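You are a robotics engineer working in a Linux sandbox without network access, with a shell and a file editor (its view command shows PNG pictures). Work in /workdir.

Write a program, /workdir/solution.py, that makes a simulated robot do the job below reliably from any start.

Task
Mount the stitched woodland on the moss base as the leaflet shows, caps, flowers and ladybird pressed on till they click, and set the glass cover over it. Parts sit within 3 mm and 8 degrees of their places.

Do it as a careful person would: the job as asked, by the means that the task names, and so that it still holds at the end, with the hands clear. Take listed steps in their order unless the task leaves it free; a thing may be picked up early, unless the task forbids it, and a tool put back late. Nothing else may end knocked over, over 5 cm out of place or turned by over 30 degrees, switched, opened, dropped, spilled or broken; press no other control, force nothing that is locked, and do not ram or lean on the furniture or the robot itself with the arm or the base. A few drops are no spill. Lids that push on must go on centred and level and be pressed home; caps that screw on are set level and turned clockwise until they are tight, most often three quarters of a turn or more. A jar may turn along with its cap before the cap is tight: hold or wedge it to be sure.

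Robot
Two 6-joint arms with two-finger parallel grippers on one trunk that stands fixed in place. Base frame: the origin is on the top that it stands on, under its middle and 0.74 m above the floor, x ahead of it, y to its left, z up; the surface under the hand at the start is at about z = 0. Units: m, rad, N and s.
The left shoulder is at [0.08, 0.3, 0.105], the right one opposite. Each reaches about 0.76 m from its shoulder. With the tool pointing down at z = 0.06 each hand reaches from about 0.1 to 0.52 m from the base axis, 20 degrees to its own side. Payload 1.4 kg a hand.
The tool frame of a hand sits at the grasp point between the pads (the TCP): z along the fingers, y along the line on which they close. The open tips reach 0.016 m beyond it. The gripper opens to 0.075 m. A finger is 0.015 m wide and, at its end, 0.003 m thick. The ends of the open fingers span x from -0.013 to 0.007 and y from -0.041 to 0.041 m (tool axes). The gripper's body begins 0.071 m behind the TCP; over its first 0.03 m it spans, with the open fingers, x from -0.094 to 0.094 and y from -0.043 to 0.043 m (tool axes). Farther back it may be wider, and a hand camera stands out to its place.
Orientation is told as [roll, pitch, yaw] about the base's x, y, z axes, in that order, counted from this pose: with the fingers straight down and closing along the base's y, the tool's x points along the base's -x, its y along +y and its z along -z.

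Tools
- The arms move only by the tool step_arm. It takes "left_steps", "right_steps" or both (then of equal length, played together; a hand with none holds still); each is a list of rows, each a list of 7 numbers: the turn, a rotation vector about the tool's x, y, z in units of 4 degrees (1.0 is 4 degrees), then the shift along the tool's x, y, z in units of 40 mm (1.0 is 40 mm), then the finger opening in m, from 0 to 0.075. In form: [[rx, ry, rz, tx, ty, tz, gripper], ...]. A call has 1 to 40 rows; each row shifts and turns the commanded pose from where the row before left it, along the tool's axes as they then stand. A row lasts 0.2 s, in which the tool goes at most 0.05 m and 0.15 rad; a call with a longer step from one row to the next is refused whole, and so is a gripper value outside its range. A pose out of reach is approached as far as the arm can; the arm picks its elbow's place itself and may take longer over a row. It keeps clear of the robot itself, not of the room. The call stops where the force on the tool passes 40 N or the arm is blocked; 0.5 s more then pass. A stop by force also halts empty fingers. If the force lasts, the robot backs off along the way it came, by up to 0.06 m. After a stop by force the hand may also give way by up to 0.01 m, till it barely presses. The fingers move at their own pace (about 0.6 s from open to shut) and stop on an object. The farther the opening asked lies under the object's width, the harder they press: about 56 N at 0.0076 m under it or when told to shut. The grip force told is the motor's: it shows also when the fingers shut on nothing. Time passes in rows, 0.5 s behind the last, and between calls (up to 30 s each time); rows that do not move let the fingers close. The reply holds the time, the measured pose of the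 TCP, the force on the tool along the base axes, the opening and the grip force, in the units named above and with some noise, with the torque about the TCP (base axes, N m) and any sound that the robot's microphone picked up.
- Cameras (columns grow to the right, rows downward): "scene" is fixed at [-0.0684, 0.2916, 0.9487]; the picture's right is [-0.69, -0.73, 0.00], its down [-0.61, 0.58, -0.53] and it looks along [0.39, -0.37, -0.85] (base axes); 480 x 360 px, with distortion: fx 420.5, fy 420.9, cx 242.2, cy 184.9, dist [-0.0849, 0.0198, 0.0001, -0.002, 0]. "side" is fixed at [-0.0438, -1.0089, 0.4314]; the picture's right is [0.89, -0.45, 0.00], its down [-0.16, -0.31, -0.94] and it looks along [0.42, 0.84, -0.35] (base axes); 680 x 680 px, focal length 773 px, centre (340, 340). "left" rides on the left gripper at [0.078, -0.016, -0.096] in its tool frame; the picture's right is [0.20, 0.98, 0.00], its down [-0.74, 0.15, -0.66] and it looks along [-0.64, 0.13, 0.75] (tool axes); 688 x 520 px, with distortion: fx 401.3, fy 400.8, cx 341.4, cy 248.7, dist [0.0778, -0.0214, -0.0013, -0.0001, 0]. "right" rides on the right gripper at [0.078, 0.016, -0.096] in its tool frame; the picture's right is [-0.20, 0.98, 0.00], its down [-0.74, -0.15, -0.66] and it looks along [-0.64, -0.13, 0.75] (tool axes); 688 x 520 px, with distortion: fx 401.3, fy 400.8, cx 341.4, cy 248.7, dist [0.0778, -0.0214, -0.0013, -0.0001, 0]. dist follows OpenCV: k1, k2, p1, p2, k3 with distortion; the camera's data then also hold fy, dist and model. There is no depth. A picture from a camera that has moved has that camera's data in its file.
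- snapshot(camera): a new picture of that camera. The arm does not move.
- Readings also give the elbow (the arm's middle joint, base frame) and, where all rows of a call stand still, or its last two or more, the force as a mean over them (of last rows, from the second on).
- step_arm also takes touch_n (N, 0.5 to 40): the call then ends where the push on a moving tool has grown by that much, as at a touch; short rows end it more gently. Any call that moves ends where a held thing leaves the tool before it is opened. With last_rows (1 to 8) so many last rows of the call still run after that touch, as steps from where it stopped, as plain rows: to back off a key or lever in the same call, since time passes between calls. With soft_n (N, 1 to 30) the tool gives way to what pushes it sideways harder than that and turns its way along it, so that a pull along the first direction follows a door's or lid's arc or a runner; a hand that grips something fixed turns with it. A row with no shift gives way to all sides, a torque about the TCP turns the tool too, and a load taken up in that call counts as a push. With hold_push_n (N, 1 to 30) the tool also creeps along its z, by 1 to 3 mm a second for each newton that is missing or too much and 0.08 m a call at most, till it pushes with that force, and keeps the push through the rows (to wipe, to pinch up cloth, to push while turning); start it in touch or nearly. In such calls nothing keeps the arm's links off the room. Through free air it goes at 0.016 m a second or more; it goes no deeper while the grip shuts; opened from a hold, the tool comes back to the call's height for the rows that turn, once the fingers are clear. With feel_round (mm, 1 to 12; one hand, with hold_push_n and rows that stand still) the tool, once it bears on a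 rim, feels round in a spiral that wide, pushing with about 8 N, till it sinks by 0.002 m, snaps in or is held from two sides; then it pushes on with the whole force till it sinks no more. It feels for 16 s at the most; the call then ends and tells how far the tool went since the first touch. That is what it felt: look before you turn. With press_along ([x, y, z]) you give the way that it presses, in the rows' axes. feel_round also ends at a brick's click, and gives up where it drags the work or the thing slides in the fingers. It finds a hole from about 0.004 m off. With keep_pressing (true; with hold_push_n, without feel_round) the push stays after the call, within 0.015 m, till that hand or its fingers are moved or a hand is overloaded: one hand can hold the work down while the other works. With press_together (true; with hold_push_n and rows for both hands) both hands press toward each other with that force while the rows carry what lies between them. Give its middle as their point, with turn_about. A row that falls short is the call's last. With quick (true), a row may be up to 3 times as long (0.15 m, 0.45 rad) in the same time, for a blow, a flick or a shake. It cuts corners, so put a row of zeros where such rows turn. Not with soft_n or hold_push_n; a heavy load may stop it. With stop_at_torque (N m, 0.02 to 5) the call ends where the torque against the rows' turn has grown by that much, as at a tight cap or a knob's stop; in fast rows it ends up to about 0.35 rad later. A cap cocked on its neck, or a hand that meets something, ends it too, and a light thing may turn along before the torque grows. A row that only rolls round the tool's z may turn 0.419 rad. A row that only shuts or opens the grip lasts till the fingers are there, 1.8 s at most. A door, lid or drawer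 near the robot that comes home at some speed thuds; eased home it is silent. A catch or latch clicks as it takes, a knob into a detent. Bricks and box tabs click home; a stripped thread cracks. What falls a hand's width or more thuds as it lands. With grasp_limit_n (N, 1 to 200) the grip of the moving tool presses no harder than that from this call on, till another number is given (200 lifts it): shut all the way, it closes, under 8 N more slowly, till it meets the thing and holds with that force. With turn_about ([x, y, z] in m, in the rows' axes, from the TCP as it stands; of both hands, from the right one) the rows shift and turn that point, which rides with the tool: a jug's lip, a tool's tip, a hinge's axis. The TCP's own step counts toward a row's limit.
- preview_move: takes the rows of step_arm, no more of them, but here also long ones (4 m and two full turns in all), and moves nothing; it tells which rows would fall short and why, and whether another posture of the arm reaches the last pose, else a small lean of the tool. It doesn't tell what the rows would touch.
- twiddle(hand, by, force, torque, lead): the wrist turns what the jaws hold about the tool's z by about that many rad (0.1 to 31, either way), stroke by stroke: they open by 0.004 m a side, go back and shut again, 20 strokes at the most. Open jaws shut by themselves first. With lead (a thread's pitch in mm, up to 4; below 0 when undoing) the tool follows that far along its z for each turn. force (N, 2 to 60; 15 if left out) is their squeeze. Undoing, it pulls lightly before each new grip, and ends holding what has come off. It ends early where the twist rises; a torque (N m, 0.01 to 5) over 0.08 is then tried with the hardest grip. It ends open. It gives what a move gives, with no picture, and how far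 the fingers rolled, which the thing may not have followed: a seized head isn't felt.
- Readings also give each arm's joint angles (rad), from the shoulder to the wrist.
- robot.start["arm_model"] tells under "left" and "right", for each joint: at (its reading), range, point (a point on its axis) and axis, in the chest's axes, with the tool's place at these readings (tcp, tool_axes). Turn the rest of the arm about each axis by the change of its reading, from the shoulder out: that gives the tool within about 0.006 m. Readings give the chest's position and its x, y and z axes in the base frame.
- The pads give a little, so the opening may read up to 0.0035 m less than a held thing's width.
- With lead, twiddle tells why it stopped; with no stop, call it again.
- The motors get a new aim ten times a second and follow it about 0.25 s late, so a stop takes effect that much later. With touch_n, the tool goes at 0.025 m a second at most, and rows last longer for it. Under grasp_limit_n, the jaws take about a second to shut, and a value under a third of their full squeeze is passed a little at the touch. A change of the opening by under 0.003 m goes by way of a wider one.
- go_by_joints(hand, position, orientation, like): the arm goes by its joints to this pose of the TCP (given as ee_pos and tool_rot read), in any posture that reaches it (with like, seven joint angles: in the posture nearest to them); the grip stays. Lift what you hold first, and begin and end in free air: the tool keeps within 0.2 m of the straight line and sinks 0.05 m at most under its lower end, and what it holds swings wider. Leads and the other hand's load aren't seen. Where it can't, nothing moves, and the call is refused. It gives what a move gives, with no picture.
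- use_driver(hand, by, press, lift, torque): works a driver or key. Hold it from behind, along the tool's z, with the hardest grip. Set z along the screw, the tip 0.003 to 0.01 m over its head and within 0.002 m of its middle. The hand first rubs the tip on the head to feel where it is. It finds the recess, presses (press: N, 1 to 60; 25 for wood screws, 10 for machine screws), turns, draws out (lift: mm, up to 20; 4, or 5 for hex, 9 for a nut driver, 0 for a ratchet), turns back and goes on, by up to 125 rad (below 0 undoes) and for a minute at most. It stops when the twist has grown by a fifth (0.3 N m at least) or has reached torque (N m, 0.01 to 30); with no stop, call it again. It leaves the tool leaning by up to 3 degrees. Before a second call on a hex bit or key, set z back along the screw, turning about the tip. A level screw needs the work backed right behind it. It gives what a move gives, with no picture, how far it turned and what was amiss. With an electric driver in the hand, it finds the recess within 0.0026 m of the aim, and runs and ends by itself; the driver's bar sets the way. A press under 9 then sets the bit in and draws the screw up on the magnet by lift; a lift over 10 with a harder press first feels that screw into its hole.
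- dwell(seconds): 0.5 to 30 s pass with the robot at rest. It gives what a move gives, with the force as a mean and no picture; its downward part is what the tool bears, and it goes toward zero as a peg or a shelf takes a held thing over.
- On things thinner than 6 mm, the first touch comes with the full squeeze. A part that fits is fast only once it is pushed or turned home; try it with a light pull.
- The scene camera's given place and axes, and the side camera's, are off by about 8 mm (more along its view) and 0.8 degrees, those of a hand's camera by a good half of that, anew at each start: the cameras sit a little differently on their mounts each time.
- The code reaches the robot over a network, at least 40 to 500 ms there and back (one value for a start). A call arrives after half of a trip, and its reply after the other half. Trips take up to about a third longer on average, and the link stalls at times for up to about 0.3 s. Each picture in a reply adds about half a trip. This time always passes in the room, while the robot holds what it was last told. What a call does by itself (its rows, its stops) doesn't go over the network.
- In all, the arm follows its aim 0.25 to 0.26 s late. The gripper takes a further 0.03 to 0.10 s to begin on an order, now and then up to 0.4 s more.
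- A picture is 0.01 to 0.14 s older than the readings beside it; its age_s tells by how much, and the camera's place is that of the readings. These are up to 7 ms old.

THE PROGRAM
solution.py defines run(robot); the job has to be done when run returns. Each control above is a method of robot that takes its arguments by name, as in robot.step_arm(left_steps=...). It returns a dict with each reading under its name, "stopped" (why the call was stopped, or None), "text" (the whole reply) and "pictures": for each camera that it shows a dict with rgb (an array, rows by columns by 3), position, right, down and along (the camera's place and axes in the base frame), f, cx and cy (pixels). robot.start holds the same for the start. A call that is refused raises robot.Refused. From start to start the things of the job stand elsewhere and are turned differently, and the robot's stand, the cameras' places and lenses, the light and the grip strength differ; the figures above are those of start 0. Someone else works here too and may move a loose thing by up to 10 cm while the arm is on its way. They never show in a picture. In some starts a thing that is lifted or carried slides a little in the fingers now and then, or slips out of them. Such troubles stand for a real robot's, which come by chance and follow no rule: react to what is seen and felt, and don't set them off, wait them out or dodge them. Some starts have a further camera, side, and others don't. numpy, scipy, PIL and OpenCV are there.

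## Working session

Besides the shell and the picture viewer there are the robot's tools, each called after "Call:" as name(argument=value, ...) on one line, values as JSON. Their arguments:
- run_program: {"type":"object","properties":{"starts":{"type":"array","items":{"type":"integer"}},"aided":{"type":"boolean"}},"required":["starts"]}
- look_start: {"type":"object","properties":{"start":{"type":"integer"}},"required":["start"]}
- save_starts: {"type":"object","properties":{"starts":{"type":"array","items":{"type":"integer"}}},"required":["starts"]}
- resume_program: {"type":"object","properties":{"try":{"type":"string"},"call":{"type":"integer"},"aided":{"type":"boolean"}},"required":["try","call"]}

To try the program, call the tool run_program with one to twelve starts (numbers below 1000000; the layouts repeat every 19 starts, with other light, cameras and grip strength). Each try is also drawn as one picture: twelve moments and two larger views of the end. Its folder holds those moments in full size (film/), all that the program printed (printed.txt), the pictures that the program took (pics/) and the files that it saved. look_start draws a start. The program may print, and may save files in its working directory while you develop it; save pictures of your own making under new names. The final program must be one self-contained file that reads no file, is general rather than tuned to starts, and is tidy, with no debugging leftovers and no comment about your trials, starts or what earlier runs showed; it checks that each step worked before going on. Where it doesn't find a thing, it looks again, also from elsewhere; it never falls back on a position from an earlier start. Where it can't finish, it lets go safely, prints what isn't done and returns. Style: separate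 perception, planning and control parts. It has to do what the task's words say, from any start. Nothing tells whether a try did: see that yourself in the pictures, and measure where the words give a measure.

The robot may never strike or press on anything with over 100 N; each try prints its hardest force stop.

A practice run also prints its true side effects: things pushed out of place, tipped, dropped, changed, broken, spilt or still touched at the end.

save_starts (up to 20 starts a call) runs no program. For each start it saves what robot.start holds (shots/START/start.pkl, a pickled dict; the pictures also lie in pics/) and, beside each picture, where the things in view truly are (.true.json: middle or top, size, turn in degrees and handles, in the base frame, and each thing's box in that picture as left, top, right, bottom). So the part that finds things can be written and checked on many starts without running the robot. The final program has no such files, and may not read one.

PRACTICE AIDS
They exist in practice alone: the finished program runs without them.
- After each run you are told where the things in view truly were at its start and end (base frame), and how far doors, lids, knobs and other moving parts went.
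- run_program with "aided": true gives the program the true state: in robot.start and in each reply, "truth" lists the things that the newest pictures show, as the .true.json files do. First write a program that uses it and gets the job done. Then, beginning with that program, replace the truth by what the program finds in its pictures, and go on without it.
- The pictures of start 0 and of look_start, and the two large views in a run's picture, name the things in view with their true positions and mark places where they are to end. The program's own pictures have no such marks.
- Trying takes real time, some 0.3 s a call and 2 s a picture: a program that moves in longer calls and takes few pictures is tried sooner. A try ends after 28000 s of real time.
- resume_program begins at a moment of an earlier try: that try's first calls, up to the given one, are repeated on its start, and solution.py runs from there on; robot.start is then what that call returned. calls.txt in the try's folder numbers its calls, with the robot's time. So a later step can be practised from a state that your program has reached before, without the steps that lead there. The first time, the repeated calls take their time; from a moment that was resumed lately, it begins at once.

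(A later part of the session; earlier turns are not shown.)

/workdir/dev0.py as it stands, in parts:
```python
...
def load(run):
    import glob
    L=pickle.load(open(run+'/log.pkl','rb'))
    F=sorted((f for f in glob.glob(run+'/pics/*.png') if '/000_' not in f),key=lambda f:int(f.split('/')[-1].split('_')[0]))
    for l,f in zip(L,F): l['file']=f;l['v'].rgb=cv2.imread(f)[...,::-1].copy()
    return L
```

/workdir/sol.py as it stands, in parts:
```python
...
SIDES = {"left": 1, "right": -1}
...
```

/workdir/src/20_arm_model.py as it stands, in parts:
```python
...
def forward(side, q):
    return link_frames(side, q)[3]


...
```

Call:
run_program(starts=[0,1,5], aided=true)

```text
start 0: the program ran to its end; ended at 316 s after 151 calls; force stops 2, the hardest at 40 N; side effects: none; picture: runs/011_start0/film.png
truly, at the start (base frame, m): moss base middle [0.316, -0.13, 0.017], turned -90.0 degrees; stitched snail middle [0.514, 0.139, 0.018], turned -112.0 degrees; stitched acorn middle [0.113, -0.031, 0.021], turned 73.0 degrees; stitched acorn middle [0.478, -0.073, 0.021], turned 152.0 degrees; tall fern middle [0.578, 0.173, 0.005], turned -175.0 degrees; short fern middle [0.492, 0.222, 0.005], turned 6.0 degrees; short toadstool stalk middle [0.565, 0.217, 0.023], turned 133.0 degrees; medium toadstool stalk middle [0.525, 0.321, 0.033], turned 141.0 degrees; tall toadstool stalk middle [0.421, 0.19, 0.05], turned -90.0 degrees; short flower stem middle [0.088, 0.065, 0.027], turned -18.0 degrees; tall flower stem middle [0.421, 0.12, 0.046], turned -90.0 degrees; glass cover middle [0.243, -0.502, 0.091], turned 56.0 degrees; toadstool cap middle [0.459, -0.292, 0.009], turned 30.0 degrees; toadstool cap middle [0.321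, -0.287, 0.01], turned -137.0 degrees; toadstool cap middle [0.223, -0.298, 0.014], turned -45.0 degrees; flower head middle [0.464, -0.025, 0.009], turned 169.0 degrees
truly, at the end (base frame, m): moss base middle [0.316, -0.13, 0.017], turned -90.0 degrees; stitched snail middle [0.514, 0.139, 0.018], turned -112.0 degrees; stitched acorn middle [0.113, -0.031, 0.021], turned 73.0 degrees; stitched acorn middle [0.478, -0.073, 0.021], turned 152.0 degrees; tall fern middle [0.578, 0.173, 0.005], turned -175.0 degrees; short fern middle [0.492, 0.222, 0.005], turned 6.0 degrees; short toadstool stalk middle [0.565, 0.217, 0.023], turned 133.0 degrees; medium toadstool stalk middle [0.525, 0.321, 0.033], turned 141.0 degrees; tall toadstool stalk middle [0.421, 0.19, 0.05], turned -90.0 degrees; short flower stem middle [0.088, 0.065, 0.027], turned -18.0 degrees; tall flower stem middle [0.421, 0.12, 0.046], turned -90.0 degrees; glass cover middle [0.293, -0.435, 0.091], turned 56.0 degrees; toadstool cap middle [0.459, -0.292, 0.009], turned 30.0 degrees; toadstool cap middle [0.321, -0.287, 0.01], turned -137.0 degrees; toadstool cap middle [0.223, -0.298, 0.014], turned -45.0 degrees; flower head middle [0.464, -0.025, 0.009], turned 169.0 degrees
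toadstool cap the right arm stopped: stopped in row 23 (right hand): the force on the tool passed its limit at 40 N (the readings are from after the stop); the commanded pose is now the measured one
flower head the right arm stopped: stopped in row 4 (right hand): the force on the tool passed its limit at 40 N (the readings are from after the stop); the commanded pose is now the measured one

start 1: the program ran to its end; ended at 356 s after 142 calls; force stops 1, the hardest at 40 N; side effects: none; picture: runs/011_start1/film.png
truly, at the start (base frame, m): moss base middle [0.313, 0.246, 0.017], turned 90.0 degrees; stitched snail middle [0.17, 0.505, 0.018], turned -15.0 degrees; stitched acorn middle [0.19, 0.614, 0.01], turned -55.0 degrees; stitched acorn middle [0.128, 0.561, 0.021], turned 148.0 degrees; tall fern middle [0.48, 0.442, 0.05], turned -123.0 degrees; short fern middle [0.475, 0.25, 0.005], turned -162.0 degrees; short toadstool stalk middle [0.484, 0.497, 0.008], turned 89.0 degrees; medium toadstool stalk middle [0.105, 0.687, 0.033], turned 99.0 degrees; tall toadstool stalk middle [0.421, 0.59, 0.05], turned -90.0 degrees; short flower stem middle [0.442, 0.378, 0.027], turned -77.0 degrees; tall flower stem middle [0.421, 0.52, 0.046], turned -90.0 degrees; glass cover middle [0.187, -0.105, 0.091], turned -106.0 degrees; toadstool cap middle [0.232, 0.081, 0.009], turned 109.0 degrees; toadstool cap middle [0.509, -0.016, 0.01], turned -108.0 degrees; toadstool cap middle [0.146, 0.159, 0.014], turned -25.0 degrees; flower head middle [0.297, 0.52, 0.027], turned 150.0 degrees
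truly, at the end (base frame, m): moss base middle [0.336, 0.282, 0.017], turned 104.0 degrees; stitched snail middle [0.17, 0.505, 0.018], turned -15.0 degrees; stitched acorn middle [0.19, 0.614, 0.01], turned -55.0 degrees; stitched acorn middle [0.128, 0.561, 0.021], turned 148.0 degrees; tall fern middle [0.48, 0.442, 0.05], turned -123.0 degrees; short fern middle [0.475, 0.25, 0.005], turned -162.0 degrees; short toadstool stalk middle [0.484, 0.497, 0.008], turned 89.0 degrees; medium toadstool stalk middle [0.105, 0.687, 0.033], turned 99.0 degrees; tall toadstool stalk middle [0.421, 0.59, 0.05], turned -90.0 degrees; short flower stem middle [0.442, 0.378, 0.027], turned -77.0 degrees; tall flower stem middle [0.421, 0.52, 0.046], turned -90.0 degrees; glass cover middle [0.187, -0.105, 0.091], turned -106.0 degrees; toadstool cap middle [0.232, 0.081, 0.009], turned 109.0 degrees; toadstool cap middle [0.509, -0.016, 0.01], turned -108.0 degrees; toadstool cap middle [0.146, 0.159, 0.014], turned -25.0 degrees; flower head middle [0.297, 0.52, 0.027], turned 150.0 degrees
flower head the left arm stopped: stopped in row 25 (left hand): the force on the tool passed its limit at 40 N (the readings are from after the stop); the commanded pose is now the measured one

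start 5: the program crashed; ended at 7 s after 4 calls; force stops 0; side effects: none; picture: runs/011_start5/film.png
truly, at the start (base frame, m): moss base middle [0.324, 0.015, 0.017], turned -93.0 degrees; stitched snail middle [0.182, 0.245, 0.018], turned 45.0 degrees; stitched acorn middle [0.537, 0.363, 0.021], turned 23.0 degrees; stitched acorn middle [0.12, 0.064, 0.021], turned -57.0 degrees; tall fern middle [0.497, 0.261, 0.005], turned 57.0 degrees; short fern middle [0.182, 0.455, 0.005], turned -19.0 degrees; short toadstool stalk middle [0.519, 0.428, 0.023], turned 4.0 degrees; medium toadstool stalk middle [0.402, 0.471, 0.033], turned 92.0 degrees; tall toadstool stalk middle [0.421, 0.34, 0.05], turned -90.0 degrees; short flower stem middle [0.579, 0.335, 0.027], turned -49.0 degrees; tall flower stem middle [0.421, 0.27, 0.046], turned -90.0 degrees; glass cover middle [0.389, -0.324, 0.091], turned 92.0 degrees; toadstool cap middle [0.104, -0.002, 0.01], turned 174.0 degrees; toadstool cap middle [0.163, -0.164, 0.014], turned 23.0 degrees; flower head middle [0.224, 0.518, 0.009], turned -17.0 degrees; flower head middle [0.188, 0.175, 0.009], turned -56.0 degrees
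truly, at the end (base frame, m): moss base middle [0.324, 0.015, 0.017], turned -93.0 degrees; stitched snail middle [0.182, 0.245, 0.018], turned 45.0 degrees; stitched acorn middle [0.537, 0.363, 0.021], turned 23.0 degrees; stitched acorn middle [0.12, 0.064, 0.021], turned -57.0 degrees; tall fern middle [0.497, 0.261, 0.005], turned 57.0 degrees; short fern middle [0.182, 0.455, 0.005], turned -19.0 degrees; short toadstool stalk middle [0.519, 0.428, 0.023], turned 4.0 degrees; medium toadstool stalk middle [0.402, 0.471, 0.033], turned 92.0 degrees; tall toadstool stalk middle [0.421, 0.34, 0.05], turned -90.0 degrees; short flower stem middle [0.579, 0.335, 0.027], turned -49.0 degrees; tall flower stem middle [0.421, 0.27, 0.046], turned -90.0 degrees; glass cover middle [0.389, -0.324, 0.091], turned 92.0 degrees; toadstool cap middle [0.104, -0.002, 0.01], turned 174.0 degrees; toadstool cap middle [0.163, -0.164, 0.014], turned 23.0 degrees; flower head middle [0.224, 0.518, 0.009], turned -17.0 degrees; flower head middle [0.188, 0.175, 0.009], turned -56.0 degrees
Traceback (most recent call last):
  File "solution.py", line 20, in run
    a.glide(shift(Z*.04)@a.hand.tool@turn_y(-.1),.02);a.set_grip(0);a.travel(rest(a.side))
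    ~~~~~~~^^^^^^^^^^^^^^^^^^^^^^^^^^^^^^^^^^^^^^^^^^
  File "/workdir/sol.py", line 927, in glide
    raise Trouble(f"out of the {self.name} hand's reach")
sol.Trouble: out of the right hand's reach
```

```bash
cd /workdir && python3 -c "
from dev0 import *
for n in (0,1):
  L=pickle.load(open('runs/011_start%d/log.pkl'%n,'rb'));p=None;pn=0
  for l in L:
    s=[(t['centre'],t['yaw']) for t in l['truth'] if t['name'] in('glass cover','moss base')]
    if s!=p or l['n']-pn!=3: print(n,l['n'],l['tag'],l['v'].hand,l['v'].q,forward(SIDES[l['v'].hand],l['v'].q)[:3,3],s)
    p=s;pn=l['n']
  print(np.std([l['err'] for l in L],0))
"; ls runs/011_start0 runs/011_start0/film
```

```text
0 11 stitched snail left [ 0.025  0.679  1.275  1.045 -0.941  1.17 ] [0.51 0.2  0.07] [([0.316, -0.13, 0.017], -90.0), ([0.243, -0.502, 0.091], 56.0)]
0 21 stitched acorn right [ 0.518  0.313  1.994  1.444  1.039 -1.485] [ 0.18  -0.092  0.077] [([0.316, -0.13, 0.017], -90.0), ([0.298, -0.427, 0.091], 55.0)]
0 40 tall fern left [ 0.046  0.287  1.949  0.139 -0.575  0.048] [0.505 0.232 0.069] [([0.316, -0.13, 0.017], -90.0), ([0.298, -0.427, 0.091], 55.0)]
0 104 glass cover right [ 0.18  -0.391  2.264  1.344 -0.897  1.358] [ 0.222 -0.375  0.123] [([0.316, -0.13, 0.017], -90.0), ([0.298, -0.427, 0.091], 55.0)]
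0 113 toadstool cap right [-0.291  0.203  1.921  0.693  0.814 -1.561] [ 0.453 -0.323  0.077] [([0.316, -0.13, 0.017], -90.0), ([0.295, -0.425, 0.091], 56.0)]
0 116 toadstool cap right [ 0.489  0.101  2.263  0.185 -0.773 -0.159] [ 0.409 -0.252  0.055] [([0.316, -0.13, 0.017], -90.0), ([0.281, -0.419, 0.091], 57.0)]
0 125 toadstool cap right [-0.442 -0.631  2.478  0.808  0.67  -0.808] [ 0.269 -0.312  0.097] [([0.316, -0.13, 0.017], -90.0), ([0.281, -0.421, 0.091], 57.0)]
0 136 toadstool cap right [ 0.408  0.007  2.114  1.398 -0.475  1.55 ] [ 0.233 -0.266  0.067] [([0.316, -0.13, 0.017], -90.0), ([0.291, -0.433, 0.091], 56.0)]
0 144 flower head right [ 0.296  0.029  2.487 -0.398  0.437  0.772] [ 0.399 -0.094  0.068] [([0.316, -0.13, 0.017], -90.0), ([0.293, -0.435, 0.091], 56.0)]
[0.067 0.037 0.022 0.015 0.067 0.175]
1 10 stitched snail left [ 1.784 -0.354  2.443  0.993 -0.859  1.367] [0.119 0.492 0.068] [([0.313, 0.246, 0.017], 90.0), ([0.187, -0.105, 0.091], -106.0)]
1 38 tall fern left [ 0.737  0.069  2.491 -0.261 -1.102  1.763] [0.419 0.452 0.078] [([0.313, 0.246, 0.017], 90.0), ([0.187, -0.105, 0.091], -106.0)]
1 103 glass cover right [ 1.135 -0.88   2.068  1.334 -0.035  0.107] [ 0.114 -0.187  0.199] [([0.313, 0.246, 0.017], 90.0), ([0.187, -0.105, 0.091], -106.0)]
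1 113 toadstool cap left [-0.303 -0.237  2.396  0.748 -0.815  0.707] [0.231 0.14  0.064] [([0.313, 0.246, 0.017], 90.0), ([0.187, -0.105, 0.091], -106.0)]
1 124 toadstool cap left [ 0.118  0.008  2.356  1.401 -0.828  1.397] [0.174 0.22  0.064] [([0.313, 0.246, 0.017], 90.0), ([0.187, -0.105, 0.091], -106.0)]
1 134 flower head left [ 0.16  -0.009  2.284  0.685  0.827 -0.471] [0.281 0.446 0.051] [([0.336, 0.282, 0.017], 104.0), ([0.187, -0.105, 0.091], -106.0)]
1 138 flower head left [ 1.02  -0.557  2.709  0.169 -0.594  1.054] [0.256 0.501 0.07 ] [([0.336, 0.282, 0.017], 104.0), ([0.187, -0.105, 0.091], -106.0)]
[0.025 0.067 0.008 0.019 0.021 0.031]
runs/011_start0:
calls.txt
film
film.png
log.pkl
pics
printed.txt
solution.py

runs/011_start0/film:
00_0s.png
01_18s.png
02_37s.png
03_58s.png
04_79s.png
05_102s.png
06_131s.png
07_154s.png
08_186s.png
09_227s.png
10_278s.png
11_316s.png
```

View /workdir/runs/011_start1/film.png

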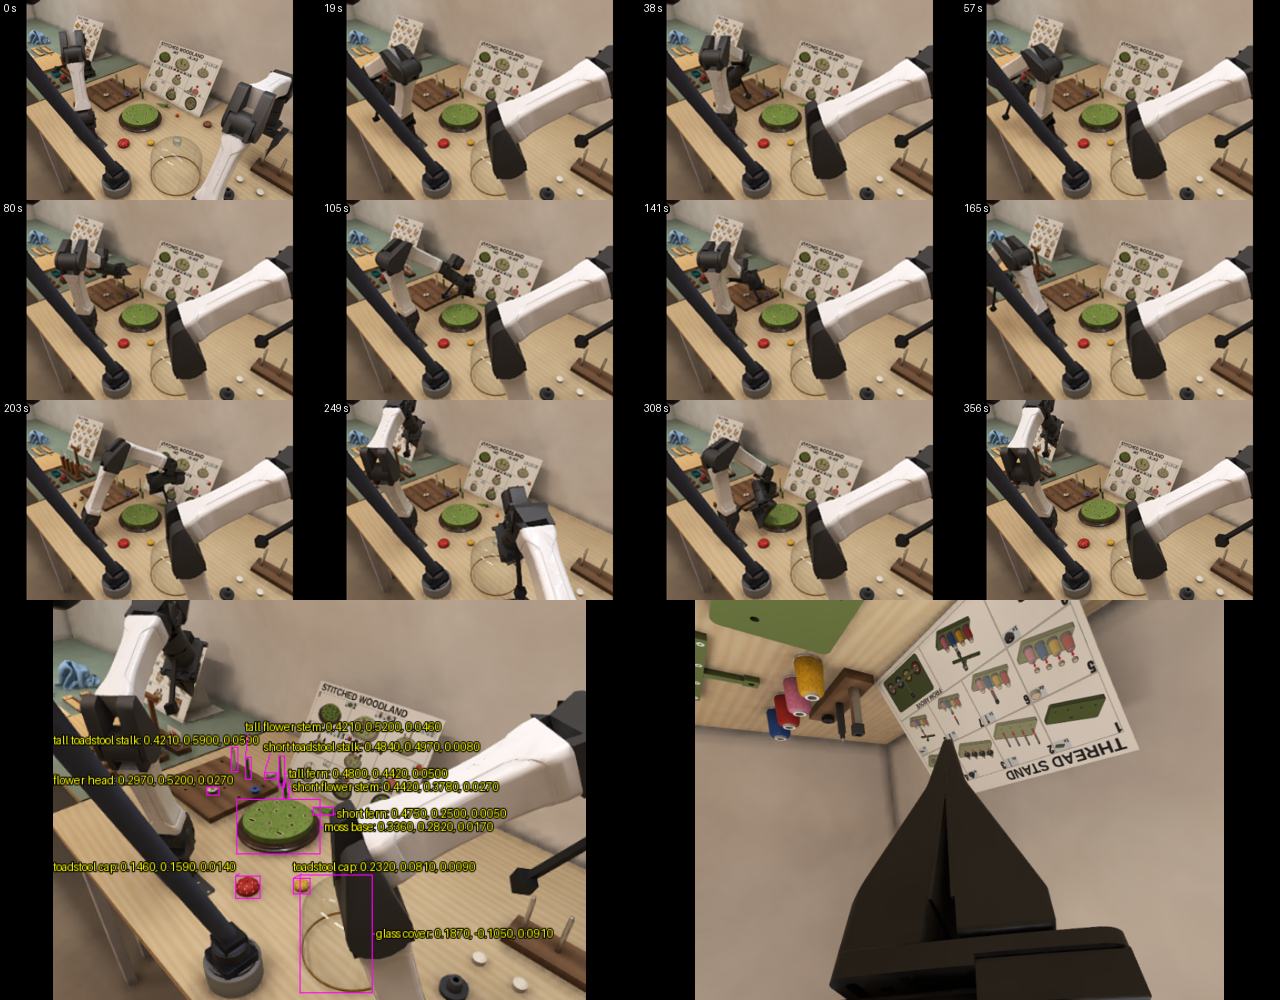

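```bash
cd /workdir && ls && wc -l src/*.py && cat build.py dev0.py
```

```text
CC.pkl
FREE.pkl
PP.pkl
S.npy
__pycache__
build.py
cal1.pkl
cal1.py
cal2.py
cal3.py
cal4.py
cal5.py
cal6.py
calm.py
close.py
dev0.py
fake.py
kin.py
lib0.py
mont.py
pics
runs
shots
sol.py
solution.py
src
start0
surv.py
t_cal.py
t_free.py
t_g.py
t_g2.py
t_h.py
t_q.py
t_terms.py
t_tip.py
tmp
truth.py
v
vis0.py
   17 src/00_head.py
  121 src/10_geometry.py
  156 src/20_arm_model.py
   29 src/30_kit.py
   90 src/35_scene.py
   76 src/40_views.py
  198 src/45_calibration.py
  135 src/60_paths.py
  125 src/70_arm.py
  947 total
import glob,sys
s=''.join(open(f).read() for f in sorted(glob.glob('/workdir/src/*.py')))
open('/workdir/sol.py','w').write(s)
if 'final' in sys.argv: open('/workdir/solution.py','w').write(s.rstrip()+'\n')
import sys,os,re,pickle,time;sys.path.insert(0,'/workdir')
from sol import *
np.set_printoptions(precision=3,suppress=True,linewidth=200)
def one_thread():
    import ctypes
        d=ctypes.CDLL(l)
        for f in ('scipy_openblas_set_num_threads64_','scipy_openblas_set_num_threads','openblas_set_num_threads'):
            if hasattr(d,f): getattr(d,f)(1)
    cv2.setNumThreads(1)
one_thread()
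def startno(): return int(re.search(r'start(\d+)',os.getcwd()).group(1))
def rule_clutter(sy,floor=0.):
    x=CLUTTER_CORNER[0]+np.arange(CLUTTER_CELLS[0])[:,None]*.01;y=CLUTTER_CORNER[1]+np.arange(CLUTTER_CELLS[1])[None]*.01
    h=np.zeros(CLUTTER_CELLS[:2])+floor
    h=np.where((y<sy-.18)&(y>sy-.59),np.clip((x-.515)*1.45,floor,.26),h)
    h=np.where(((y>sy+.22)|(y<sy-.84))&(x>.13),.2,h)
    return np.where(x>.74,.45,h)
class Log:
    def __init__(s,robot): s.robot=robot;s.L=[];s.Refused=robot.Refused;s.start=robot.start;s.truth=robot.start.get('truth');s.n=0
    def __getattr__(s,k):
        def f(**a):
            s.n+=1;r=getattr(s.robot,k)(**a)
            if r.get('truth'): s.truth=r['truth']
            return r
        return f
    def add(s,v,tag,**k):
        import copy;v=copy.copy(v);v.rgb=None;s.L.append(dict(v=v,tag=tag,n=s.n,truth=s.truth,**k));pickle.dump(s.L,open('log.pkl','wb'))
def load(run):
    import glob
    L=pickle.load(open(run+'/log.pkl','rb'))
    F=sorted((f for f in glob.glob(run+'/pics/*.png') if '/000_' not in f),key=lambda f:int(f.split('/')[-1].split('_')[0]))
    for l,f in zip(L,F): l['file']=f;l['v'].rgb=cv2.imread(f)[...,::-1].copy()
    return L
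```

```bash
cd /workdir && cat src/00_head.py src/10_geometry.py src/20_arm_model.py src/30_kit.py src/35_scene.py src/40_views.py
```

```text
"""Mounts the stitched woodland on its moss base and sets the glass cover over it.

The file is in six parts: geometry, models of the robot and the kit, perception, planning,
control, and the job itself.  Lengths are in metres, angles in radians, poses are 4x4 matrices.
"""
import base64
import heapq
import itertools
import zlib
from dataclasses import dataclass, field
from functools import cached_property, lru_cache

import cv2
import numpy as np
from scipy.ndimage import distance_transform_edt
from scipy.sparse.csgraph import dijkstra

# =============================================================================================
# Geometry
# =============================================================================================

MM = 1e-3
DEG = np.pi / 180
X, Y, Z = np.eye(3)
norm = np.linalg.norm


def unit(v):
    return v / np.maximum(norm(v, axis=-1, keepdims=True), 1e-12)


def wrap(angle):
    return (angle + np.pi) % (2 * np.pi) - np.pi


def shift(v):
    """Pure translation(s)."""
    v = np.asarray(v, float)
    pose = np.tile(np.eye(4), v.shape[:-1] + (1, 1))
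    pose[..., :3, 3] = v
    return pose


def _axis_turn(i, j, angle):
    angle = np.asarray(angle, float)
    pose = np.tile(np.eye(4), angle.shape + (1, 1))
    pose[..., i, i] = pose[..., j, j] = np.cos(angle)
    pose[..., j, i] = np.sin(angle)
    pose[..., i, j] = -pose[..., j, i]
    return pose


def turn_x(angle):
    return _axis_turn(1, 2, angle)


def turn_y(angle):
    return _axis_turn(2, 0, angle)


def turn_z(angle):
    return _axis_turn(0, 1, angle)


def turn(vector):
    """Pure rotation from a rotation vector."""
    pose = np.eye(4)
    pose[:3, :3] = cv2.Rodrigues(np.array(vector, float))[0]
    return pose


def turn_vector(pose):
    return cv2.Rodrigues(np.ascontiguousarray(pose[:3, :3]))[0].ravel()


def turn_onto(a, b):
    """The shortest rotation that takes direction a to direction b."""
    axis = np.cross(a, b)
    angle = np.arctan2(norm(axis), a @ b)
    if norm(axis) < 1e-9:
        axis = np.cross(a, X if abs(a[0]) < 0.9 else Y)
    return turn(unit(axis) * angle)


def angle_between(a, b):
    return np.arccos(np.clip(np.sum(unit(a) * unit(b), -1), -1, 1))


def inverse(pose):
    out = np.zeros_like(pose)
    out[..., :3, :3] = np.swapaxes(pose[..., :3, :3], -1, -2)
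    out[..., :3, 3:] = -out[..., :3, :3] @ pose[..., :3, 3:]
    out[..., 3, 3] = 1
    return out


def apply(pose, points):
    """Transforms a point or an (n, 3) array of points by a pose or a batch of poses."""
    points = np.asarray(points)
    if points.ndim == 1:
        return pose[..., :3, :3] @ points + pose[..., :3, 3]
    return points @ np.swapaxes(pose[..., :3, :3], -1, -2) + pose[..., None, :3, 3]


def about(point, rotation):
    """A rotation whose axis passes through the point."""
    return shift(point) @ rotation @ shift(-np.asarray(point, float))


def heading(pose):
    return np.arctan2(pose[..., 1, 0], pose[..., 0, 0])


def least_squares(residuals, start, rounds=8, step=1e-4):
    """Damped Gauss-Newton with numeric derivatives, for unknowns scaled to about one."""
    x = np.array(start, float)
    r = residuals(x)
    for _ in range(rounds):
        slope = np.stack([(residuals(x + d) - r) / step for d in np.eye(len(x)) * step], 1)
        move = -np.linalg.solve(slope.T @ slope + 1e-9 * np.eye(len(x)), slope.T @ r)
        for share in (1.0, 0.3, 0.1):
            trial = residuals(x + share * move)
            if trial @ trial < r @ r:
                break
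        else:
            break
        gain = r @ r - trial @ trial
        x, r = x + share * move, trial
        if gain < 1e-3:
            break
    return x


def soften(residual, scale):
    """Reshapes residuals so that their squares follow a Cauchy loss, which discounts outliers."""
    return np.sign(residual) * scale * np.sqrt(np.log1p((residual / scale) ** 2))


# =============================================================================================
# Models: the arms
# =============================================================================================

SIDES = {"left": 1, "right": -1}
UPPER_ARM, FOREARM, WRIST_LINK = 0.264, np.array([0.245, 0.0, 0.060]), 0.074
SHOULDER_OFFSET = 0.02
WRIST_TO_TOOL = turn_y(np.pi / 2) @ shift([0.044, 0.0, 0.1664])
TOOL_DOWN = turn_y(np.pi)
FULL_OPENING = 0.075

# Joints, alike for both arms: swivel, shoulder, elbow, wrist pitch, wrist yaw, roll.
JOINT_LOW = np.array([-2.58, -1.535, 0.035, -1.535, -1.535, -2.059])
JOINT_HIGH = np.array([2.58, 2.059, 3.054, 1.535, 1.535, 2.059])

CAMERA_MOUNT = {1: shift([0.0783, -0.01625, -0.09625]) @ turn([-0.5993, -0.4881, 1.3047]),
                -1: shift([0.0783, 0.01625, -0.09625]) @ turn([-0.5150, -0.6328, 1.6903])}


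def swivel_point(side):
    return np.array([0.06, 0.3 * side, 0.105])


def link_frames(side, q):
    """Frames of upper arm, forearm, wrist link and tool for joint angles q (may be a batch)."""
    q = np.moveaxis(np.asarray(q, float), -1, 0)
    upper = shift(swivel_point(side)) @ turn_z(q[0]) @ shift(X * SHOULDER_OFFSET) @ turn_y(q[1])
    fore = upper @ shift(Z * UPPER_ARM) @ turn_y(q[2] - np.pi / 2)
    wrist = fore @ shift(FOREARM) @ turn_y(q[3])
    tool = wrist @ shift(X * WRIST_LINK) @ turn_z(q[4]) @ turn_x(q[5]) @ WRIST_TO_TOOL
    return upper, fore, wrist, tool


def forward(side, q):
    return link_frames(side, q)[3]


def backward(side, tool):
    """Elbow-up joint angles for tool pose(s); NaN where the arm is too short."""
    flange = tool @ inverse(WRIST_TO_TOOL)
    w = flange[..., :3, 3] - swivel_point(side)
    swivel = np.arctan2(w[..., 1], w[..., 0])
    local = turn_z(-swivel) @ flange
    yaw = np.arcsin(np.clip(local[..., 1, 0], -1, 1))
    pitch = np.arctan2(-local[..., 2, 0], local[..., 0, 0])
    rest = turn_z(-yaw) @ turn_y(-pitch) @ local
    roll = np.arctan2(rest[..., 2, 1], rest[..., 1, 1])
    out = np.hypot(w[..., 0], w[..., 1]) - SHOULDER_OFFSET - WRIST_LINK * np.cos(pitch)
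    up = w[..., 2] + WRIST_LINK * np.sin(pitch)
    fore = norm(FOREARM)
    cosine = (out ** 2 + up ** 2 - UPPER_ARM ** 2 - fore ** 2) / (2 * UPPER_ARM * fore)
    bend = np.arccos(np.where(abs(cosine) < 1, cosine, np.nan))
    shoulder = np.arctan2(out, up) - np.arctan2(fore * np.sin(bend),
                                                UPPER_ARM + fore * np.cos(bend))
    elbow = bend + np.arctan2(FOREARM[2], FOREARM[0])
    return np.stack([swivel, shoulder, elbow, pitch - shoulder - elbow + np.pi / 2, yaw, roll], -1)


def gravity_torques(q):
    """Torque of the arm's own weight about each joint, in N m."""
    upper, fore, wrist, tool = link_frames(1, q)
    centre = apply(wrist, X * WRIST_LINK)
    weights = [(13.7, apply(upper, Z * UPPER_ARM / 2)), (9.8, apply(fore, FOREARM / 2)),
               (4.6, apply(wrist, [0.0555, 0, 0.05])), (10.8, apply(tool, [-0.0376, 0, -0.1187]))]
    hinges = [(frame[..., :3, 3], frame[..., :3, 1]) for frame in (upper, fore, wrist)]
    hinges.append((centre, wrist[..., :3, 2]))
    torques = np.zeros(np.shape(q))
    for j, (point, axis) in enumerate(hinges):
        moment = sum(weight * (place - point) for weight, place in weights[j:])
        torques[..., j + 1] = axis[..., 1] * moment[..., 0] - axis[..., 0] * moment[..., 1]
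    return torques


class Kinematics:
    """Where a hand and its camera truly are, given the motors' angles.

    The errors are joint offsets, sag under gravity, a shift and lean of the whole arm, and the
    camera's seat on its mount.  They are given in units of their expected spread.
    """

    USUAL = MM * np.r_[[0] * 6,  1.1, 2, 6, 13,  0, 0, -4,  0, -17.5,  0, 0, -1,  0, 0, 0]
    SPREAD = MM * np.r_[15, 10, 40, 35, 30, 45,  0.6, 4, 5, 5,  3, 3, 2,  3, 4,  4, 3, 4,  4, 4, 4]

    def __init__(self, side, errors=None):
        self.side = side
        self.errors = np.zeros(len(self.SPREAD)) if errors is None else errors
        e = self.USUAL + self.errors * self.SPREAD
        self.offsets = e[:6]
        self.sag = np.r_[0, e[6:10], 0]
        self.stand = shift(e[10:13]) @ about(swivel_point(side), turn([e[13], e[14], 0]))
        self.mount = shift(e[15:18]) @ CAMERA_MOUNT[side] @ turn(e[18:21])

    def frames(self, q, torques=None):
        torques = gravity_torques(q) if torques is None else torques
        angles = q + self.offsets + self.sag * torques
        return [self.stand @ frame for frame in link_frames(self.side, angles)]

    def tool(self, q, torques=None):
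        return self.frames(q, torques)[3]

    def motors(self, tool):
        """Motor angles that bring the tool to the pose(s); NaN where it is out of reach."""
        angles = backward(self.side, inverse(self.stand) @ tool) - self.offsets
        q = angles - self.sag * gravity_torques(angles)
        return angles - self.sag * gravity_torques(q)


def joint_room(q):
    """How far the joints are from their ends and from singular postures; negative if beyond."""
    wrist = apply(link_frames(1, q)[2], X * WRIST_LINK) - swivel_point(1)
    outward = wrist[..., 0] * np.cos(q[..., 0]) + wrist[..., 1] * np.sin(q[..., 0])
    room = np.minimum(q - JOINT_LOW, JOINT_HIGH - q).min(-1)
    return np.nan_to_num(np.minimum(room, np.minimum(q[..., 2] - 0.5, 4 * outward - 0.2)), nan=-1.0)


def jacobian(side, q, point):
    """How a point given in the tool's frame moves with each joint."""
    moved = apply(forward(side, q + np.eye(6) * 1e-5), point)
    return (moved - apply(forward(side, q), point)).T / 1e-5


# The robot's bulk, as balls (x, y, z, radius).  A finger's y counts from its gripping face.
FINGER_BALLS = MM * np.array([
    [5, 1.6, 14.5, 1.7], [-2, 1.6, 14.5, 1.7], [4, 2.5, 7, 2.7], [-2, 2.5, 7, 2.7],
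    [-8, 2.5, 7, 2.7], [3, 3.5, -2, 3.7], [-6, 3.5, -2, 3.7], [-15, 3.5, -2, 3.7],
    [2, 4.5, -13, 5], [-11, 4.5, -13, 5], [-24, 4.5, -13, 5], [0, 7, -26, 7.5], [-16, 7, -26, 7.5],
    [-33, 7, -26, 7.5], [-3, 11, -42, 11], [-24, 11, -42, 11], [-46, 11, -42, 11],
    [-4, 15, -60, 15], [-32, 15, -60, 15], [-60, 15, -54, 15], [-86, 15, -60, 15]])
PALM_BALLS = MM * np.array(
    [[x, y, -78, 18] for x in (-8, -44, -82) for y in (-33, -11, 11, 33)]
    + [[-44, 0, z, 35] for z in (-105, -135, -166, -195)]
    + [[x, 0, -119, 13] for x in (0, 20, 40, 60)])
LINK_BALLS = (np.array([[0, 0, z, 0.05] for z in np.linspace(0.12, UPPER_ARM, 4)]),
              np.array([[x, 0, FOREARM[2], 0.046] for x in np.linspace(0.03, FOREARM[0], 6)]),
              np.array([[0.03, 0, 0.035, 0.04], [0.065, 0, 0.075, 0.048]]))


def hand_balls(side, opening):
    finger = FINGER_BALLS + [0, opening / 2, 0, 0]
    camera = [0.086, -0.016 * side, -0.107, 0.024]
    return np.vstack([finger, finger * [1, -1, 1, 1], PALM_BALLS, camera])


def placed(pose, balls):
    """Balls moved by a pose or by a batch of poses."""
    centres = apply(pose, balls[:, :3])
    return np.concatenate([centres, np.broadcast_to(balls[:, 3:], centres.shape[:-1] + (1,))], -1)


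def ball_gaps(balls, others):
    """For each of the balls, its gap to the nearest of the others."""
    squares = (np.sum(balls[..., :3] ** 2, -1)[..., None] + np.sum(others[:, :3] ** 2, -1)
               - 2 * balls[..., :3] @ others[:, :3].T)
    return (np.sqrt(np.maximum(squares, 0)) - others[:, 3]).min(-1) - balls[..., 3]


# =============================================================================================
# Models: the kit
# =============================================================================================

# The base's frame lies on the moss, x to the right and y to the back as seen from its name plate.
BASE_HEIGHT, BASE_RADIUS, MOSS_RADIUS = 0.034, 0.106, 0.087
SOCKETS = MM * np.array([[-50.2, 8.4, 0.0], [-55.68, -41.28, 0.0], [0.19, 32.71, 0.0], [-23.13, -20.13, 0.0], [17.56, -18.73, 0.0], [59.09, -1.48, 0.0], [41.71, -52.25, 0.0], [-45.11, 52.11, 0.0], [44.32, 45.06, 0.0], [-10.25, -58.71, 0.0]])
FIRST_SLOT = 7


RIM_HEIGHT, HOLDER_HEIGHT = 0.026, 0.018


@dataclass(eq=False)
class Shape:
    balls: np.ndarray


@dataclass(eq=False)
class Part:
    name: str
    shape: Shape
    pose: np.ndarray = None


def make_kit():
    return []


# =============================================================================================
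# Models: the scene as it is believed to be
# =============================================================================================

# The raster on which things that are not of the kit are mapped.
CLUTTER_CORNER, CLUTTER_PITCH, CLUTTER_CELLS = np.array([-0.2, -1.1, 0.0]), 0.01, (115, 220, 45)


@dataclass(eq=False)
class Hand:
    """The state of one arm."""
    name: str
    kinematics: Kinematics
    q: np.ndarray = None
    opening: float = FULL_OPENING
    load: Part = None
    hold: np.ndarray = None          # the load's pose in the tool's frame

    @property
    def side(self):
        return SIDES[self.name]

    @property
    def tool(self):
        return self.kinematics.tool(self.q)

    def balls(self, q):
        """The bulk of hand, load and arm at the joint angles q (may be a batch)."""
        *links, tool = self.kinematics.frames(q)
        balls = [placed(tool, hand_balls(self.side, self.opening))]
        if self.load is not None:
            balls.append(placed(tool @ self.hold, self.load.shape.balls))
        return np.concatenate(balls + list(map(placed, links, LINK_BALLS)), -2)


def prism_distance(outside, above):
    """Distance to an upright solid, from how far points are outside its outline and over it."""
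    return np.where((outside > 0) & (above > 0), np.hypot(outside, above),
                    np.maximum(outside, above))


class Scene:
    def __init__(self):
        self.hands = {name: Hand(name, Kinematics(side)) for name, side in SIDES.items()}
        self.parts = make_kit()
        self.base = None
        self.holder, self.holder_size = None, None
        self.clutter = None

    def other(self, hand):
        return self.hands["left" if hand.name == "right" else "right"]

    def resting(self):
        """The parts whose place is known and that no hand holds."""
        loads = [hand.load for hand in self.hands.values()]
        return [part for part in self.parts if part.pose is not None and part not in loads]

    def set_clutter(self, heights):
        levels = np.arange(CLUTTER_CELLS[2]) * CLUTTER_PITCH
        free = levels >= heights[..., None]
        self.clutter = ((distance_transform_edt(free) - 1) * CLUTTER_PITCH).astype(np.float32)

    def outside_holder(self, points):
        local = abs(apply(inverse(self.holder), points)[..., :2]) - self.holder_size / 2
        return prism_distance(local[..., 0], local[..., 1])

    def ground_distance(self, points):
        """How far points are from the table, the base and the holder."""
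        gap = z = points[..., 2]
        if self.base is not None:
            radius = norm(points[..., :2] - self.base[:2, 3], axis=-1)
            gap = np.minimum(gap, prism_distance(radius - MOSS_RADIUS, z - BASE_HEIGHT))
            gap = np.minimum(gap, prism_distance(radius - BASE_RADIUS, z - RIM_HEIGHT))
        if self.holder is not None:
            gap = np.minimum(gap, prism_distance(self.outside_holder(points), z - HOLDER_HEIGHT))
        return gap

    def fixed_distance(self, points):
        """How far points are from the ground, the robot's feet and mast, and the clutter."""
        x, y, z = np.moveaxis(points, -1, 0)
        feet = prism_distance(np.hypot(x - 0.06, abs(y) - 0.3) - 0.05, z - 0.10)
        mast = np.hypot(x + 0.32 * np.maximum(z - 0.06, 0), y) - np.where(z < 0.08, 0.045, 0.035)
        gap = np.minimum(self.ground_distance(points), np.minimum(feet, mast))
        if self.clutter is not None:
            cells = np.rint((points - CLUTTER_CORNER) / CLUTTER_PITCH).astype(int)
            index = np.ravel_multi_index(np.moveaxis(cells, -1, 0), CLUTTER_CELLS, mode="clip")
            gap = np.minimum(gap, self.clutter.ravel()[index])
        return gap


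# =============================================================================================
# Perception: pictures
# =============================================================================================

class View:
    """A picture of a hand's camera, with the motors' angles and the camera's estimated pose."""

    def __init__(self, hand, picture, opening):
        self.hand, self.opening, self.rgb = hand, opening, picture["rgb"]
        self.focal = np.array([picture["f"], picture.get("fy", picture["f"])])
        self.centre = np.array([picture["cx"], picture["cy"]])
        self.distortion = np.array(picture.get("dist", np.zeros(5)), float)
        u, _, vt = np.linalg.svd(np.array([picture[k] for k in ("right", "down", "along")]).T)
        self.pose = shift(picture["position"])
        self.pose[:3, :3] = u @ vt
        self.q = backward(SIDES[hand], self.pose @ inverse(CAMERA_MOUNT[SIDES[hand]]))

    @property
    def eye(self):
        return self.pose[:3, 3]

    def project(self, points, pose=None):
        """Pixels at which world points appear."""
        pose = self.pose if pose is None else pose
        local = (points - pose[:3, 3]) @ pose[:3, :3]
        flat = local[..., :2] / np.maximum(local[..., 2:], 5 * MM)
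        k1, k2, p1, p2 = self.distortion[:4]
        r2 = np.minimum(np.sum(flat ** 2, -1, keepdims=True), 2.0)
        tangential = np.array([p2, p1])
        gain = 1 + r2 * (k1 + k2 * r2) + 2 * (flat @ tangential)[..., None]
        return (flat * gain + r2 * tangential) * self.focal + self.centre

    def bearings(self, pixels):
        """Unit directions, in the camera's own axes, of the rays through (n, 2) pixels."""
        flat = ((np.reshape(pixels, (-1, 1, 2)) - self.centre) / self.focal).astype(float)
        if not len(flat):
            return np.zeros((0, 3))
        flat = cv2.undistortPoints(flat, np.eye(3), self.distortion)[:, 0]
        return unit(np.c_[flat, np.ones(len(flat))])

    def rays(self, pixels):
        return self.bearings(pixels) @ self.pose[:3, :3].T

    def on_level(self, pixels, height):
        """Where the rays through the pixels meet a level plane."""
        rays = self.rays(pixels)
        return self.eye + rays * (height - self.eye[2]) / np.minimum(rays[:, 2:], -1e-3)

    def contains(self, pixels, border=2):
        rows, columns = self.rgb.shape[:2]
        return np.all((pixels > border) & (pixels < np.array([columns, rows]) - 1 - border), -1)


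def sample(image, pixels):
    """The image's values at a 2-D array of fractional pixels."""
    return cv2.remap(image, pixels.astype(np.float32), None, cv2.INTER_LINEAR,
                     borderMode=cv2.BORDER_REPLICATE)


def square_grid(half, pitch):
    """Points of a square raster in the plane z = 0."""
    ticks = np.arange(-round(half / pitch), round(half / pitch) + 1) * pitch
    return np.stack(np.broadcast_arrays(ticks[None], ticks[:, None], 0.0), -1)


def best_match(image, template):
    """Correlation and sub-pixel offset from the image's middle of the template's best match."""
    scores = cv2.matchTemplate(image, template, cv2.TM_CCOEFF_NORMED)
    _, best, _, (i, j) = cv2.minMaxLoc(scores)
    if not (0 < i < scores.shape[1] - 1 and 0 < j < scores.shape[0] - 1):
        return -1.0, np.zeros(2)
    before, after = scores[[j, j - 1], [i - 1, i]], scores[[j, j + 1], [i + 1, i]]
    fine = 0.5 * (before - after) / np.minimum(before - 2 * best + after, -1e-9)
    return best, np.array([i, j]) + fine - (np.array(scores.shape[::-1]) - 1) / 2
```

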